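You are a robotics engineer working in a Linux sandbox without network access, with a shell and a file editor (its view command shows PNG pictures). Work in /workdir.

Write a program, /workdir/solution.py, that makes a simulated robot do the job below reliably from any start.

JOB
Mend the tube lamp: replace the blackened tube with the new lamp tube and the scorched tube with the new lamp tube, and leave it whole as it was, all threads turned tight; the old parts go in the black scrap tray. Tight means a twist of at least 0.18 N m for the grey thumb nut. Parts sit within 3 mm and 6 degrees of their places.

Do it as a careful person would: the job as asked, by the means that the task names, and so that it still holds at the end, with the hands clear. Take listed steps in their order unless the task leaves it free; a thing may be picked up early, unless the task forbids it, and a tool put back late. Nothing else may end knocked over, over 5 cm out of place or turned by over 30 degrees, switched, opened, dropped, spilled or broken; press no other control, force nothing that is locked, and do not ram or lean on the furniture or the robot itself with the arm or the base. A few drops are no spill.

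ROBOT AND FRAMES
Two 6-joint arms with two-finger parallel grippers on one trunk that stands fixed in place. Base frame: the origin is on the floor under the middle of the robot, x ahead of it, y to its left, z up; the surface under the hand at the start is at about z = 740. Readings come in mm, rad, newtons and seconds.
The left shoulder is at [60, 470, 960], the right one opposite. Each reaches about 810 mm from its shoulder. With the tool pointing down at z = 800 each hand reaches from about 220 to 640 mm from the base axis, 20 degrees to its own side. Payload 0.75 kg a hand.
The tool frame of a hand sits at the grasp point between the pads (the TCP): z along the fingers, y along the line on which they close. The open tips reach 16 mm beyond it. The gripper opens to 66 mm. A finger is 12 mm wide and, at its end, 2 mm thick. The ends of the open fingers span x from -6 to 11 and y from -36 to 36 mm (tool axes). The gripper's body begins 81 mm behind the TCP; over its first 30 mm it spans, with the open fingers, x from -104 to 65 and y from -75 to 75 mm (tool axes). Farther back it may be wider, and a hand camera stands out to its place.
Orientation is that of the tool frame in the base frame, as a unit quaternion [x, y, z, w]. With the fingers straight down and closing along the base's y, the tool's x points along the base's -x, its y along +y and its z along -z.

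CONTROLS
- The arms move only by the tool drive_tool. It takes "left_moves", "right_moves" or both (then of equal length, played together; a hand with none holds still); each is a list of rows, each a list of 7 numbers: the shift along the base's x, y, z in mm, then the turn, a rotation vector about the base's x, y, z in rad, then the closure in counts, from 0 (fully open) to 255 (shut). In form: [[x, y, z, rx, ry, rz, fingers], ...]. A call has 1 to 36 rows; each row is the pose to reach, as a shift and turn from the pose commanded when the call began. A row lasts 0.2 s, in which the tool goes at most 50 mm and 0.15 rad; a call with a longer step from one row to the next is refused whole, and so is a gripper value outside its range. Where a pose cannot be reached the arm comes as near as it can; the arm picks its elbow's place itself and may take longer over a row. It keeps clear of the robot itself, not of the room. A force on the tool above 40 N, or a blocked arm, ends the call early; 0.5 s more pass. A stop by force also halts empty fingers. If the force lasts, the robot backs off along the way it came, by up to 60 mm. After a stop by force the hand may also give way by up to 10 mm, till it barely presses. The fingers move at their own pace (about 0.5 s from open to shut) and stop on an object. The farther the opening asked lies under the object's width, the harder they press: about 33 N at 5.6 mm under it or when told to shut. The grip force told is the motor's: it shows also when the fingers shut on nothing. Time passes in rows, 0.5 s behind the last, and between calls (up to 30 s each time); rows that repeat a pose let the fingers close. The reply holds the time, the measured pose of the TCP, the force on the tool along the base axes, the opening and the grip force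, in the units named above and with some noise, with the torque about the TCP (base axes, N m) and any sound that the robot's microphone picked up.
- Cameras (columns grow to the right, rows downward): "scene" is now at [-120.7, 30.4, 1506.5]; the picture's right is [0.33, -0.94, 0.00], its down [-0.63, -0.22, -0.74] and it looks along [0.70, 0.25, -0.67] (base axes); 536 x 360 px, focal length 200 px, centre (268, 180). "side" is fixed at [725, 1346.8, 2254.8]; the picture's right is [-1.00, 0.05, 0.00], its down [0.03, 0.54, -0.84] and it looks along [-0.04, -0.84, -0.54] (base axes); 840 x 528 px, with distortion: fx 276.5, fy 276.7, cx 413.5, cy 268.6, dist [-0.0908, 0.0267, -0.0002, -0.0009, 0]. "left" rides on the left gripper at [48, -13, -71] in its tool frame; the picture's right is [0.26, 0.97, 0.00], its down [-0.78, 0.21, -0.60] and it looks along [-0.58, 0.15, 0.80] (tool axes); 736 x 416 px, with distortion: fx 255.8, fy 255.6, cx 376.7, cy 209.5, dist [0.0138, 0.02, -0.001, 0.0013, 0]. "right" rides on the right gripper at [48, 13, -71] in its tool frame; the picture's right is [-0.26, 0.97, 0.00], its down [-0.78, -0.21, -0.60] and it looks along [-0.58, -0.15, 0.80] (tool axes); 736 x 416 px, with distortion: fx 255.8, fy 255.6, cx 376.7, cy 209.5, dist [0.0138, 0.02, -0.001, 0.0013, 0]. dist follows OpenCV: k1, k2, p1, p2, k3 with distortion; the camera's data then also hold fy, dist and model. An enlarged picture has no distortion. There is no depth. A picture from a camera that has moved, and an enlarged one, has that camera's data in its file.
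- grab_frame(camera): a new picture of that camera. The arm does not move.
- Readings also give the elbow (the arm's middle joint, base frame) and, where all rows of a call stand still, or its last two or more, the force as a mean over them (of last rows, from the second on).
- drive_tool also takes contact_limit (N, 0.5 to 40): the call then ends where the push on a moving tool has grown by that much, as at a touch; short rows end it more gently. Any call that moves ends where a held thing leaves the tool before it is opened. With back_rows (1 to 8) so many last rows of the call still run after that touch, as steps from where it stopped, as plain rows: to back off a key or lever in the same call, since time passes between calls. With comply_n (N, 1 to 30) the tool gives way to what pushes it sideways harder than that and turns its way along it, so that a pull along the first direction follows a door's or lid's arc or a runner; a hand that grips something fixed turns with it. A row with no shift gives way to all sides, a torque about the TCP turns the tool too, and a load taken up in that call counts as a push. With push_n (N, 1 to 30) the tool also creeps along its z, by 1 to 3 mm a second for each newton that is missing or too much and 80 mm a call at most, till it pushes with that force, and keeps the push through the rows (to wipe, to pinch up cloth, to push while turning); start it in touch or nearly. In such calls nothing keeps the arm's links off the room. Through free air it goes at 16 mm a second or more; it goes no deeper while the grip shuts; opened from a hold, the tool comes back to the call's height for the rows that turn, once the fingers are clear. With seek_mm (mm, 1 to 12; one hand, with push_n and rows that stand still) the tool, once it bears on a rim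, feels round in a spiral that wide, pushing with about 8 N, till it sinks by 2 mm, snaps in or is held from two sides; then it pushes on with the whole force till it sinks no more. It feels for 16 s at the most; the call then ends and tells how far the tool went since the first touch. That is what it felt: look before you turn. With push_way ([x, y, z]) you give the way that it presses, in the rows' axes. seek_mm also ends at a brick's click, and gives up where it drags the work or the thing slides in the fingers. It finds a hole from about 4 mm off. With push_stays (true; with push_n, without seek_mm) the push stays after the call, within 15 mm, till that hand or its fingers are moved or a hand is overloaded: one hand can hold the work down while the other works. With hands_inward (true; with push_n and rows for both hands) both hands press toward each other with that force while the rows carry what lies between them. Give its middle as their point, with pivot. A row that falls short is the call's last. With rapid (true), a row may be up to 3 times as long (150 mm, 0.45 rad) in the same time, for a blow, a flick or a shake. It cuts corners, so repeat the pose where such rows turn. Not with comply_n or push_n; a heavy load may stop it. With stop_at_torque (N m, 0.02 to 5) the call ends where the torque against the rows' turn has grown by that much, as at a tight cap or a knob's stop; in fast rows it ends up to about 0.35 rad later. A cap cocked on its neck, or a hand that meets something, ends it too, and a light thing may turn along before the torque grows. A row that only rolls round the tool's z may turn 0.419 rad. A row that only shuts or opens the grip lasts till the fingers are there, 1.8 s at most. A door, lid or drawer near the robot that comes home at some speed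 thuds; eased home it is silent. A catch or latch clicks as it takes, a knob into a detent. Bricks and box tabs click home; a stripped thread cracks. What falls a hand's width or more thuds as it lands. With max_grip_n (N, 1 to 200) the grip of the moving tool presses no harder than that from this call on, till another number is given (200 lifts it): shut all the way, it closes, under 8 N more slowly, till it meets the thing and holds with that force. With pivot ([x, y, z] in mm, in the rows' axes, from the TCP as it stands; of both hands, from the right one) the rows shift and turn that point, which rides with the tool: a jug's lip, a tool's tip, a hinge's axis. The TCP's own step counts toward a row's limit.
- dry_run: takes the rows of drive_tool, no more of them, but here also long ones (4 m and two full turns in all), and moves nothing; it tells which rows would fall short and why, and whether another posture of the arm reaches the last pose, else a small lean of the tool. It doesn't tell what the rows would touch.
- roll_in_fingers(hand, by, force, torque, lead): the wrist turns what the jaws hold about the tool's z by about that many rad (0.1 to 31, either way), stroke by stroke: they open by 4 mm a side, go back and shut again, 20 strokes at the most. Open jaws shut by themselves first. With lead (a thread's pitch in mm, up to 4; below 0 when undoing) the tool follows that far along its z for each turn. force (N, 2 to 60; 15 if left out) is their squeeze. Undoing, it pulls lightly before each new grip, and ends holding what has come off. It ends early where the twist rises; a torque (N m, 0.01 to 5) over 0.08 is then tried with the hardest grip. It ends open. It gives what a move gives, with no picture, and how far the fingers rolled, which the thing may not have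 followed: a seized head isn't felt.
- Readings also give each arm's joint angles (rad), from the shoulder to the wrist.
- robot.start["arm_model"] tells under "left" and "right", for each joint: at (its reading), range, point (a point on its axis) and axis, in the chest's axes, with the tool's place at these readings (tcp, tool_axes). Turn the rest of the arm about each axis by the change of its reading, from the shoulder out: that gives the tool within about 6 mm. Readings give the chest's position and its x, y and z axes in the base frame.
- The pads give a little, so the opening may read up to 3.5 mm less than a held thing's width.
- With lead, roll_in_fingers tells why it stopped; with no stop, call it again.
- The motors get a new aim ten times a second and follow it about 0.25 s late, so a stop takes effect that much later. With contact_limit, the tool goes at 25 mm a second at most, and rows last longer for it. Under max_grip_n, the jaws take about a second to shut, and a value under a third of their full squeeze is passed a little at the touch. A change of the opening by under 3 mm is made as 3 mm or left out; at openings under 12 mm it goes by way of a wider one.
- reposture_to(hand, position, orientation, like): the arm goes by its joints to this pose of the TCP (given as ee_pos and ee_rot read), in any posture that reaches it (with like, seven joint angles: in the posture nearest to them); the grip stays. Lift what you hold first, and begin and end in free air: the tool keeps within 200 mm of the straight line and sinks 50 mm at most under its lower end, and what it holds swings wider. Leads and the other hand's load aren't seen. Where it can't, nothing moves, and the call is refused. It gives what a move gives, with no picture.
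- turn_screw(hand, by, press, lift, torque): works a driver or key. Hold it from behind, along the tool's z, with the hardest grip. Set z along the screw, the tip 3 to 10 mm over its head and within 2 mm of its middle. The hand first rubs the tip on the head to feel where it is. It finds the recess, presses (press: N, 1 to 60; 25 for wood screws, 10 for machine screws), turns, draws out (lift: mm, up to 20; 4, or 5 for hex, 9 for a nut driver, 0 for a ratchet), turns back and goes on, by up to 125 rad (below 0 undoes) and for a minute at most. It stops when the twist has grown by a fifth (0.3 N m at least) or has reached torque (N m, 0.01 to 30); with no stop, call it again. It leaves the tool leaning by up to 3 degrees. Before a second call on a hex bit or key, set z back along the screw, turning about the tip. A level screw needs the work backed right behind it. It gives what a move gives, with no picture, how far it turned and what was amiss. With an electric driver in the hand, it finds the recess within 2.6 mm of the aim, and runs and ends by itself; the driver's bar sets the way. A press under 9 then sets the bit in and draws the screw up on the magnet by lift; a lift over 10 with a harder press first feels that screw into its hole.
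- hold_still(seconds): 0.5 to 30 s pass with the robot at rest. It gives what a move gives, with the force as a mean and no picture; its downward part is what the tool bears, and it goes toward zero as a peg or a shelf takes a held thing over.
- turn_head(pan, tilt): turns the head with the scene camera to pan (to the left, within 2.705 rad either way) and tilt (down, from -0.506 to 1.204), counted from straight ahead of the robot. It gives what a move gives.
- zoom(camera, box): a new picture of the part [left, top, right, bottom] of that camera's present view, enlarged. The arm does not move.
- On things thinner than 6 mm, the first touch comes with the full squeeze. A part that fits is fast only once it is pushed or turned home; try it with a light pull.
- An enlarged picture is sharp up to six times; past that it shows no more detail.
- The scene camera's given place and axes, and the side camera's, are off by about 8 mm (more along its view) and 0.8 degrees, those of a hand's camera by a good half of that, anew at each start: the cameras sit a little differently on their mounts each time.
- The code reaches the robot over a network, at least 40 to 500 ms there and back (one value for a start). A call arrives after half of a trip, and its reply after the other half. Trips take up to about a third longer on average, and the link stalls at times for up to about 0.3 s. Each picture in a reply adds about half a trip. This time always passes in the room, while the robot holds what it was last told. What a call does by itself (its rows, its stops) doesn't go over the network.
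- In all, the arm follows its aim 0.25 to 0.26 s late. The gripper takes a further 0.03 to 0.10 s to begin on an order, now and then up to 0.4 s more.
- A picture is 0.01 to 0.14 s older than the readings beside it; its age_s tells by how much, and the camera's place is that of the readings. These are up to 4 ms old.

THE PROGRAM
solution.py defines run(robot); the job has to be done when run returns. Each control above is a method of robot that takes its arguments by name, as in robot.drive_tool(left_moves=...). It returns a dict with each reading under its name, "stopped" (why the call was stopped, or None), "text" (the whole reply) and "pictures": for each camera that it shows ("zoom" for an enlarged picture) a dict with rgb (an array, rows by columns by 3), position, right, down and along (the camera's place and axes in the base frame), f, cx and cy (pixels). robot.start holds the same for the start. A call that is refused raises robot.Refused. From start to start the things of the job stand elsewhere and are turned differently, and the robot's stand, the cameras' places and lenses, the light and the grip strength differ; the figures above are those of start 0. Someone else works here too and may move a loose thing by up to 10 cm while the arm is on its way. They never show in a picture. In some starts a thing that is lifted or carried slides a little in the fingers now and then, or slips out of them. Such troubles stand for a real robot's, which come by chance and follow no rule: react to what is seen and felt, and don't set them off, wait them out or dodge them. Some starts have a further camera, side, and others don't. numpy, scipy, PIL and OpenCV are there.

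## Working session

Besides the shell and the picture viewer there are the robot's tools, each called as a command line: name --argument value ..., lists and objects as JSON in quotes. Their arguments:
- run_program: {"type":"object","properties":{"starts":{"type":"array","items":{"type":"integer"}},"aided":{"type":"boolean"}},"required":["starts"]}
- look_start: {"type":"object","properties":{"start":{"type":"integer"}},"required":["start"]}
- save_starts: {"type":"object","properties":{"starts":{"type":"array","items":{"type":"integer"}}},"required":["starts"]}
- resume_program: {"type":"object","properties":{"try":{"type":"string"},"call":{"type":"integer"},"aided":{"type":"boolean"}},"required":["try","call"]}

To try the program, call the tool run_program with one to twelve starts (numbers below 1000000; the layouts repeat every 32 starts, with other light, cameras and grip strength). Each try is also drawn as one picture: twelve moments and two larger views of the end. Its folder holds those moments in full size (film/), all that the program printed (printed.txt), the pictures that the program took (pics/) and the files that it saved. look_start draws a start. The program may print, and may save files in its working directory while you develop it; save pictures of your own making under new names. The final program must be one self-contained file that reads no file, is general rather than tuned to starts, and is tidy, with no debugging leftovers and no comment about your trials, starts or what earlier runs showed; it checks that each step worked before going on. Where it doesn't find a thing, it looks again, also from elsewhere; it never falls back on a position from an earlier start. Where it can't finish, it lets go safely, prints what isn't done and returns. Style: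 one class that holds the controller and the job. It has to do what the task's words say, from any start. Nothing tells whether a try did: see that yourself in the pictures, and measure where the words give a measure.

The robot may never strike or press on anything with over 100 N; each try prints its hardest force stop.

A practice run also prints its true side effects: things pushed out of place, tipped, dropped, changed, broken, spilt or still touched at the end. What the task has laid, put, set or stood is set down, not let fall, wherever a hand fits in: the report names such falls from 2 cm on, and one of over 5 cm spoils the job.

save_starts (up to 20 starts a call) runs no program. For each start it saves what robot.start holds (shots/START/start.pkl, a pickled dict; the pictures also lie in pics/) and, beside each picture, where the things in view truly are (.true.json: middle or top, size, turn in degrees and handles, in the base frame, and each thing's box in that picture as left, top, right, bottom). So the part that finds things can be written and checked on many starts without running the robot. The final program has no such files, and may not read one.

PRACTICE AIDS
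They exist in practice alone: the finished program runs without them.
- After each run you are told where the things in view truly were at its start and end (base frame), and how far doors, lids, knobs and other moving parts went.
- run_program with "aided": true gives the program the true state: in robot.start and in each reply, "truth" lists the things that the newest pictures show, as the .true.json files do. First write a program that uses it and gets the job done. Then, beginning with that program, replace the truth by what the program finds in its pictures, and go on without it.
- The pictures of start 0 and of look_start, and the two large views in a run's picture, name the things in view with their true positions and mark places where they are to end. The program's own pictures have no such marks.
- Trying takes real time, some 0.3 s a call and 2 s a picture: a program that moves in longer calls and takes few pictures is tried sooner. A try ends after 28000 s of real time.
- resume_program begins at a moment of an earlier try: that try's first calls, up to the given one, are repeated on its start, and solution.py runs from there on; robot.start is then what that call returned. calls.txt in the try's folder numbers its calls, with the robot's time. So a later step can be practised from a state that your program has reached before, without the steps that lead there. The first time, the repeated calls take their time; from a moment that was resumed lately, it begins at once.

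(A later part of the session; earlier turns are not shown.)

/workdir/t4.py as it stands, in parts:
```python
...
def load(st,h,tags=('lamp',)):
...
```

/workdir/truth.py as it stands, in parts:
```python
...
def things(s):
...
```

```bash
cd /workdir && cat dev/e7.py t4.py truth.py sheet.py
```

```text
def ok(h,p,R):
    with np.errstate(invalid='ignore'): q=ik(h,p,R)
    return np.isfinite(q).all() and q[2]>.45 and q[1]<1.15 and .35<q[4]<2.1 and abs(q[5])<2.9 and abs(q[3])<1.2
def run(robot):
    b=B(robot); rng=np.random.default_rng(1)
    hood=b.thing('lamp hood')[0]; c=np.array(hood['centre']); 
    tubes=np.mean([t['centre'] for t in b.thing('lamp tube')],0)
    scrap=np.array(b.thing('black scrap tray')[0]['centre'])
    home={'left':(300,500,1050),'right':(300,-500,1050)}
    def to(h,p,R): b.call('reposture_to',hand=h,position=[float(x) for x in p],orientation=[float(x) for x in Rot.from_matrix(R).as_quat()])
    def views(h,c,n,dmin,dmax,zmin,tag,zoom=0):
        out=[]
        for k in range(5000):
            R=tool(rng.uniform(-130,130),rng.uniform(-28,20),rng.uniform(-10,10)); d=rng.uniform(dmin,dmax)
            p=c-R@(np.array([48,13*SG[h],-71])+d*np.array([-.36,-.13*SG[h],.92]))+np.r_[rng.normal(size=2)*15,0]
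            if p[2]>zmin and p[0]>200 and ok(h,p,R): out.append((ik(h,p,R)[5],p,R))
            if len(out)==n: break
        out.sort(key=lambda o:o[0])
        for i,(_,p,R) in enumerate(out):
            to(h,p,R); b.rel(h,[0,0,0]); P=b.pic(h,tag=tag)
            if zoom and i%zoom==0:
                u=proj(P,c)[0]; u=np.clip(u,[150,85],[586,330]); b.pic(h,[u[0]-150,u[1]-85,u[0]+150,u[1]+85],tag=tag)
    try:
        for h in home: to(h,home[h],tool(0))
        views('left',c,16,160,300,930,'lamp')
        views('left',tubes,6,150,260,830,'tubes',1)
        to('left',home['left'],tool(0))
        views('right',c,12,170,330,930,'lamp')
        views('right',scrap,3,200,300,900,'scrap')
    finally: b.save()
from mdl import *; from fit import *; from sheet import sheet; from kin import *; import pickle,sys
from scipy.optimize import least_squares
np.set_printoptions(precision=1,suppress=True,linewidth=160)
HP.update(hd=83.6,fx=110,arch=8,hb=96,hx=36,hy=8,rz=107,ry=150,rx=131,lx=98,l0=97.5,l1=142,nr=12.6,lip=87.5,hr=3)
LAMP={1:(379.3,65,-87.3),13:(387.6,25,-79.3),10:(409.5,84,-94.45)}
def load(st,h,tags=('lamp',)):
    L=[l for l in pickle.load(open(f'runs/014_start{st}/log.pkl','rb')) if l['hand']==h]
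    Ts=[]
    for l in L:
        l['V']=View(l['pic']); l['q']=q6(l['read'][h+'_joint angles']); l['T']=T4(Rot.from_quat(l['read'][h+'_ee_rot']).as_matrix(),l['read'][h+'_ee_pos'])
    nom=inv(L[0]['V'].T)@L[0]['T']
    for l in L[:8]:
        T,n,i=fit_fingers(l['V'],fingers(FP,66),nom); Ts.append((n,T))
    print('finger fits',np.std([inv(T)[:3,3] for n,T in Ts],0),[int(n) for n,T in Ts])
    Tct=max(Ts,key=lambda r:r[0])[1]
    for l in L: mask_fingers(l['V'],Tct,66)
    return [l for l in L if l['tag'] in tags],Tct
def true_tool(h,l,x):
    p0,R0=fk(h,l['q']); p,R=fk(h,l['q']+x[:6]); return T4(R,p)@inv(T4(R0,p0))@l['T']
if __name__=='__main__':
  ALL=[];ims=[]
  for st in LAMP:
    for h in('left','right'):
        L,Tct=load(st,h); W=flat(*LAMP[st]); x=np.zeros(6); M=closed()
        for it in range(2):
            for l in L:
                l['Tco'],l['n'],l['i']=locate(l['V'],M,Tct@inv(true_tool(h,l,x))@W,R=45 if it==0 else 12); l['Tt']=W@inv(l['Tco'])@Tct
            G=[l for l in L if l['i'] and l['i']['frac']>.6]
            def res(x):
                return np.array([np.r_[(l['Tt'][:3,3]-(T:=true_tool(h,l,x))[:3,3]),cv2.Rodrigues(l['Tt'][:3,:3]@T[:3,:3].T)[0].ravel()*200] for l in G])
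            x=least_squares(lambda x:res(x).ravel(),x,loss='cauchy',f_scale=3).x
        r=res(x); print(st,h,len(G),'/',len(L),'dq deg',np.degrees(x),'res mad pos',np.median(abs(r[:,:3]),0)*1.48,'rot',np.degrees(np.median(abs(r[:,3:]),0)*1.48/200))
        ALL+=[dict(st=st,h=h,V=l['V'],Tco=l['Tco'],q=l['q'],T=l['T'],Tct=Tct,W=W,read=l['read']) for l in G]
  p,Ts=bundle([a['V'] for a in ALL],[a['Tco'] for a in ALL],[closed]*len(ALL),HP,[k for k in HP if k not in('sx','fz')],radii=(7,5,4,3,3))
  M=closed(p)
  for a,T in zip(ALL,Ts): a['Tco']=T
  sheet([draw(a['V'],M,a['Tco'],track(a['V'],M,a['Tco'])[2]) for a in ALL[::13][:6]],'v/a.png',3,.9)
  for a in ALL: del a['V']
  pickle.dump(ALL,open('kin_data.pkl','wb'))
import json,glob,pickle,numpy as np
def things(s):
    th={}
    for f in glob.glob(f'shots/{s}/pics/*.true.json'):
        for t in json.load(open(f))['things']:
            if 'centre' in t and 'size' in t:
                th[(t['name'],tuple(t['centre']))]=t
    out={}
    for k,t in sorted(th.items()): out.setdefault(t['name'],[]).append(t)
    return out
if __name__=='__main__':
  SL=np.array([60,470]);SR=np.array([60,-470])
  for s in range(32):
    T=things(s);h=T['lamp hood'][0];c=np.array(h['centre'][:2]);a=np.radians(h['yaw'])
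    X=np.array([np.cos(a),np.sin(a)]);Y=np.array([-X[1],X[0]])
    d=lambda p:f"{np.linalg.norm(p-SL):4.0f}/{np.linalg.norm(p-SR):4.0f}"
    print(f"{s:2d} yaw{h['yaw']:5.0f} nutL",d(c-122*X),'nutR',d(c+122*X),'hood',d(c),'sock',*[d(c+x*X+60*Y) for x in(-75,-25,25,75)],'scrap',d(np.array(T['black scrap tray'][0]['centre'][:2])) if 'black scrap tray' in T else None)
import cv2,numpy as np,sys
def sheet(files,out,cols=3,scale=1.0,labels=None):
    ims=[]
    for i,f in enumerate(files):
        im=cv2.imread(f) if isinstance(f,str) else f.copy()
        if scale!=1: im=cv2.resize(im,None,fx=scale,fy=scale,interpolation=cv2.INTER_AREA if scale<1 else cv2.INTER_CUBIC)
        if labels: cv2.putText(im,str(labels[i]),(4,16),0,0.55,(0,0,255),2)
        ims.append(im)
    h=max(i.shape[0] for i in ims);w=max(i.shape[1] for i in ims)
    rows=(len(ims)+cols-1)//cols
    S=np.zeros((rows*h,cols*w,3),np.uint8)
    for k,im in enumerate(ims):
        S[k//cols*h:k//cols*h+im.shape[0],k%cols*w:k%cols*w+im.shape[1]]=im
    cv2.imwrite(out,S)
if __name__=='__main__':
    import os
    sheet(sys.argv[4:],sys.argv[1],int(sys.argv[2]),float(sys.argv[3]),[f.split('/')[1][:14]+' '+os.path.basename(f)[:-4] for f in sys.argv[4:]])
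```

```bash
cd /workdir && ls runs/004_start1/pics start0/pics v | head -100; cat shots/1/pics/*scene*.true.json | head -c 3500
```

```text
runs/004_start1/pics:
000_left.json
000_left.png
000_right.json
000_right.png
000_scene.json
000_scene.png
000_side.json
000_side.png
002_scene.json
002_scene.png
003_zoom.json
003_zoom.png
004_zoom.json
004_zoom.png
005_zoom.json
005_zoom.png
006_zoom.json
006_zoom.png
007_left.json
007_left.png

start0/pics:
000_left.json
000_left.png
000_right.json
000_right.png
000_scene.json
000_scene.png
000_side.json
000_side.png

v:
a.png
b.png
{"time_s": 0.0, "things": [{"name": "tube lamp", "centre": [412.0, 66.0, 799.0], "size": [264.0, 235.0, 119.0], "yaw": -87.0, "tilt": 0, "foot_top_z": [740.0, 859.0], "box": [206, 155, 296, 232]}, {"name": "lamp hood", "centre": [379.0, 65.0, 851.0], "size": [264.0, 168.0, 46.0], "yaw": -87.0, "tilt": 0, "foot_top_z": [828.0, 874.0], "box": [204, 168, 297, 217]}, {"name": "lamp tube", "centre": [381.0, 483.0, 762.0], "size": [32.0, 20.0, 153.0], "yaw": -99.0, "tilt": 90, "foot_top_z": [752.0, 772.0], "box": [111, 184, 141, 223]}, {"name": "lamp tube", "centre": [372.0, 426.0, 762.0], "size": [32.0, 20.0, 153.0], "yaw": -99.0, "tilt": 90, "foot_top_z": [752.0, 772.0], "box": [128, 186, 157, 226]}, {"name": "grey thumb nut", "centre": [374.0, 187.0, 855.0], "size": [26.0, 26.0, 14.0], "yaw": -87.0, "tilt": 0, "foot_top_z": [848.0, 862.0], "box": [206, 184, 216, 194]}, {"name": "grey thumb nut", "centre": [385.0, -57.0, 855.0], "size": [26.0, 26.0, 14.0], "yaw": -87.0, "tilt": 0, "foot_top_z": [848.0, 862.0], "box": [287, 183, 296, 193]}, {"name": "black scrap tray", "top": [518.0, -381.0, 744.0], "size": [124.0, 204.0], "yaw": -114.0}, {"name": "black scrap tray", "centre": [518.0, -381.0, 755.0], "size":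 [130.0, 210.0, 30.0], "yaw": -114.0, "tilt": 0, "foot_top_z": [740.0, 770.0], "box": [353, 153, 401, 207]}, {"name": "blue tube tray", "centre": [380.0, 454.0, 752.0], "size": [130.0, 200.0, 24.0], "yaw": -99.0, "tilt": 0, "foot_top_z": [740.0, 764.0], "box": [104, 180, 167, 235]}]}
```

View /workdir/start0/pics/000_left.png

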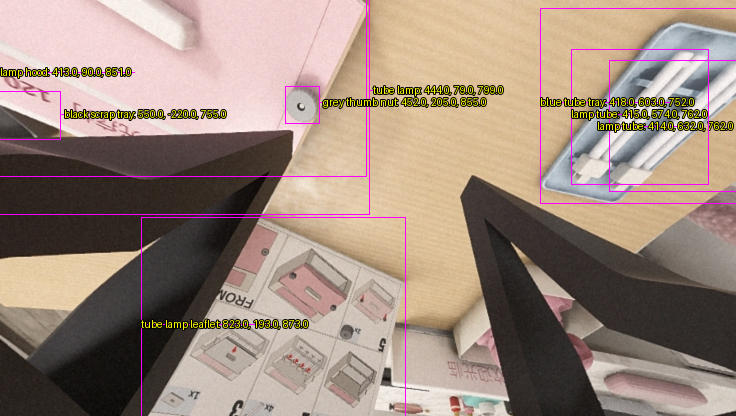

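```bash
cd /workdir && python3 sheet.py v/a.png 2 1.3 runs/004_start1/pics/003_zoom.png runs/004_start1/pics/004_zoom.png runs/004_start1/pics/005_zoom.png runs/004_start1/pics/006_zoom.png
```

```text
(no output)
```

View /workdir/v/a.png

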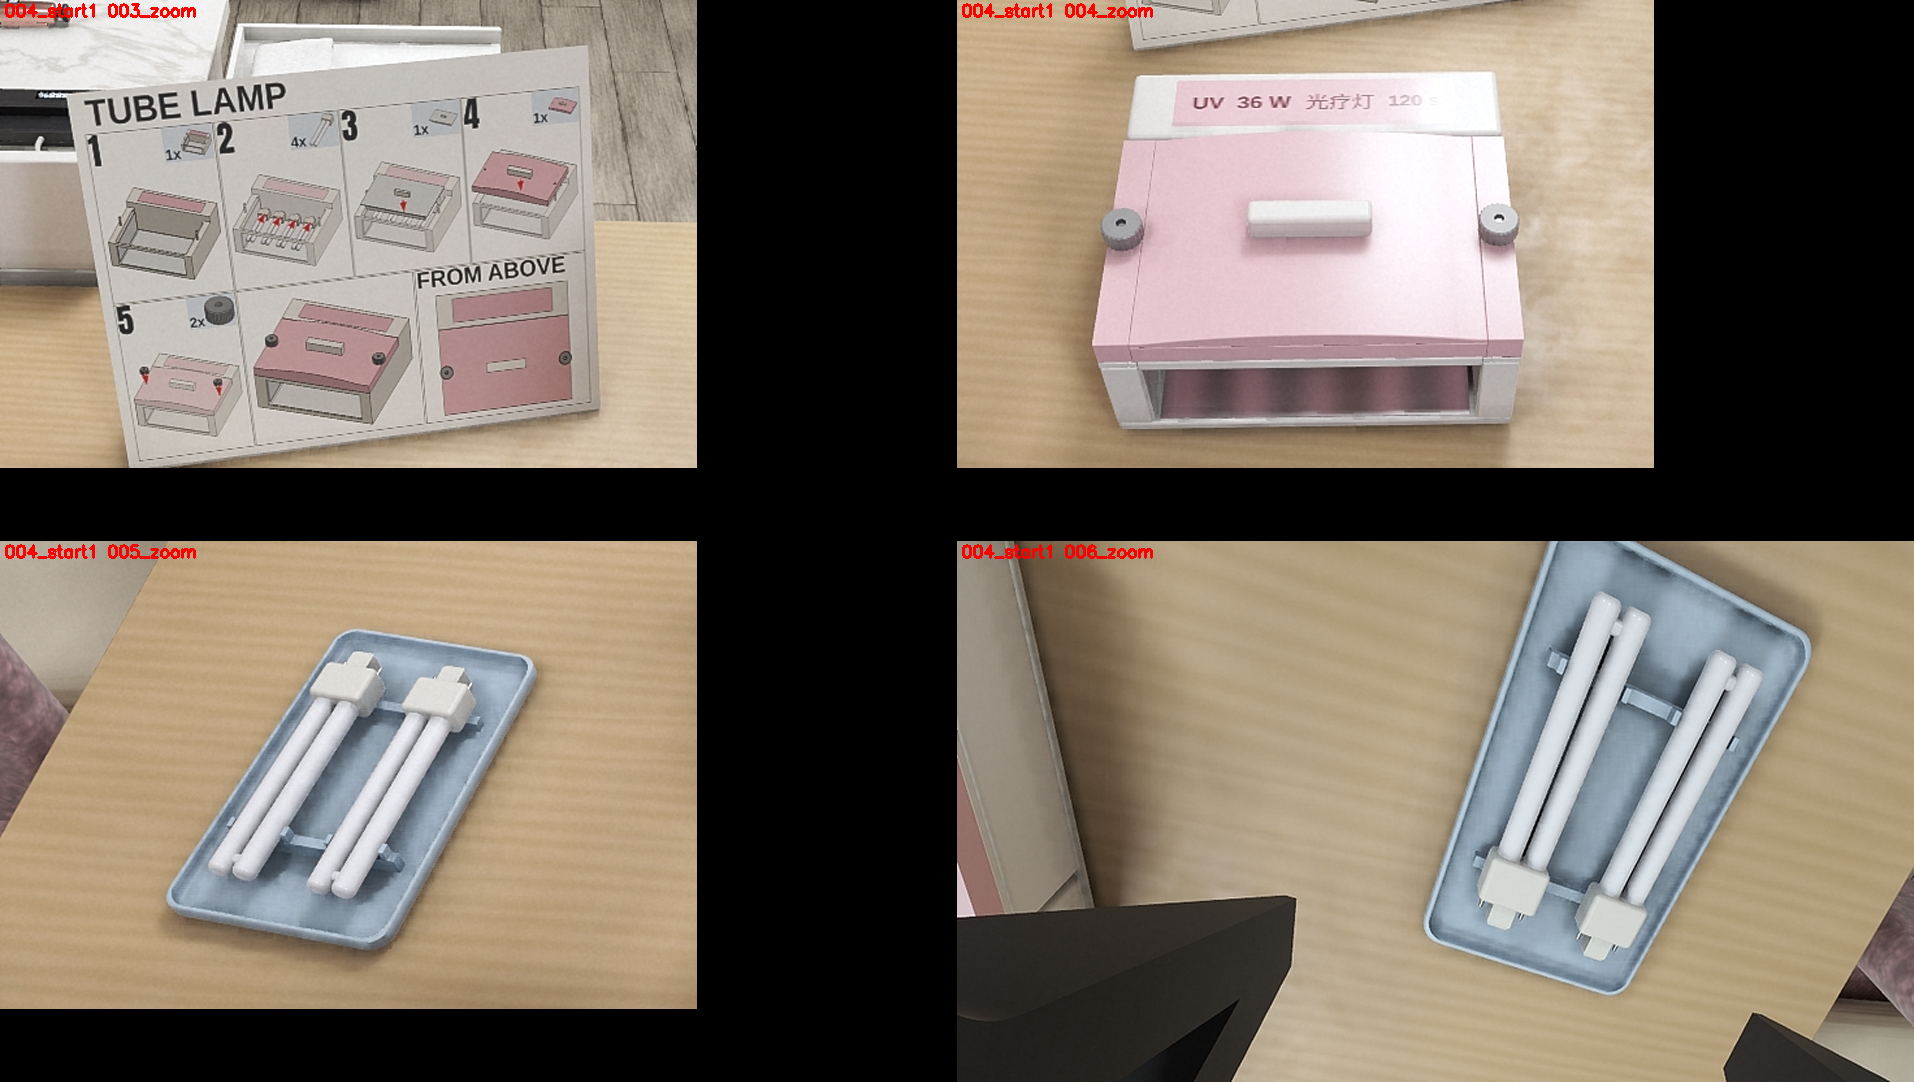

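```bash
cd /workdir && cat > /tmp/c.py <<'E'
import pickle,numpy as np
L=pickle.load(open('runs/014_start1/log.pkl','rb'))
for i,l in enumerate(L):
    if l['box'] is not None:
        for m in(L[i-1],l):
            print(m['box'],{k:(v if k!='rgb' else v.shape) for k,v in m['pic'].items()})
        print(l['read']); break
S=pickle.load(open('shots/1/start.pkl','rb')); print(S.keys())
from truth import things
print({things(s)['tube lamp'][0]['foot_top_z'][0] for s in range(32)})
import collections
print(collections.Counter(n for s in range(32) for n in things(s)))
E
PYTHONPATH=. python3 /tmp/c.py; python3 sheet.py v/a.png 6 0.6 $(for s in $(seq 0 31); do echo shots/$s/pics/000_scene.png; done)
```

```text
None {'position': array([389.7, 482.5, 950.6]), 'right': array([ 0.951 , -0.3076, -0.0336]), 'down': array([-0.2506, -0.8292,  0.4997]), 'along': array([-0.1815, -0.4667, -0.8656]), 'f': 255.8, 'cx': 376.7, 'cy': 209.5, 'fy': 255.6, 'dist': array([ 0.0138,  0.02  , -0.001 ,  0.0013,  0.    ]), 'model': 'radial', 'age_s': 0.035, 'rgb': (416, 736, 3)}
[np.float64(230.18200693084538), np.float64(27.314337734445203), np.float64(530.1820069308453), np.float64(197.3143377344452)] {'position': array([389.7, 482.5, 950.6]), 'right': array([ 0.951 , -0.3076, -0.0336]), 'down': array([-0.2506, -0.8292,  0.4997]), 'along': array([-0.1815, -0.4667, -0.8656]), 'f': 632.2, 'cx': 360.8, 'cy': 445.7, 'age_s': 0.049, 'rgb': (416, 736, 3)}
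{'stopped': None, 'time_s': 60.6, 'left_ee_pos': [374.2, 443.8, 874.1], 'left_ee_rot': [0.877, 0.477, 0.031, -0.051], 'left_wrist_force': [5.2, -0.8, -1.1], 'left_mean force': [5.1, -1.02, -0.82], 'left_torque': [-0.02, 0.11, 0.03], 'left_gripper_width': 66.0, 'left_finger_force': 0.0, 'left_joint angles': [0.159, 0.068, 0.0, 2.159, -0.15, 0.934, -1.897], 'left_elbow': [139.1, 456.9, 1255.0], 'right_ee_pos': [300.9, -499.7, 1046.3], 'right_ee_rot': [-0.002, 1.0, 0.001, -0.008], 'right_wrist_force': [4.9, -0.6, 1.8], 'right_mean force': [5.07, -0.48, 1.94], 'right_torque': [0.06, 0.04, 0.03], 'right_gripper_width': 66.0, 'right_finger_force': 0.1, 'right_joint angles': [-0.122, -0.374, 0.0, 1.993, -0.002, 1.538, -0.127], 'right_elbow': [7.1, -463.2, 1261.2], "left joints allow a turn about the tool's z of": [1.047, -4.887], 'chest position': [0.1, 0.0, 960.0], 'chest axes': [[1.0, 0.0, 0.0], [0.0, 1.0, 0.0], [0.0, 0.0, 1.0]], 'head pan, tilt': [0.03, 0.873]}
dict_keys(['stopped', 'text', 'time_s', 'left_ee_pos', 'left_ee_rot', 'left_wrist_force', 'left_torque', 'left_gripper_width', 'left_finger_force', 'left_joint angles', 'left_elbow', 'right_ee_pos', 'right_ee_rot', 'right_wrist_force', 'right_torque', 'right_gripper_width', 'right_finger_force', 'right_joint angles', 'right_elbow', 'chest position', 'chest axes', 'head pan, tilt', 'pictures', 'arm_model'])
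{740.0}
Counter({'grey thumb nut': 32, 'lamp hood': 32, 'lamp tube': 32, 'tube lamp': 32, 'black scrap tray': 30, 'blue tube tray': 13, 'tube lamp leaflet': 7, 'shirt basket': 1})
```

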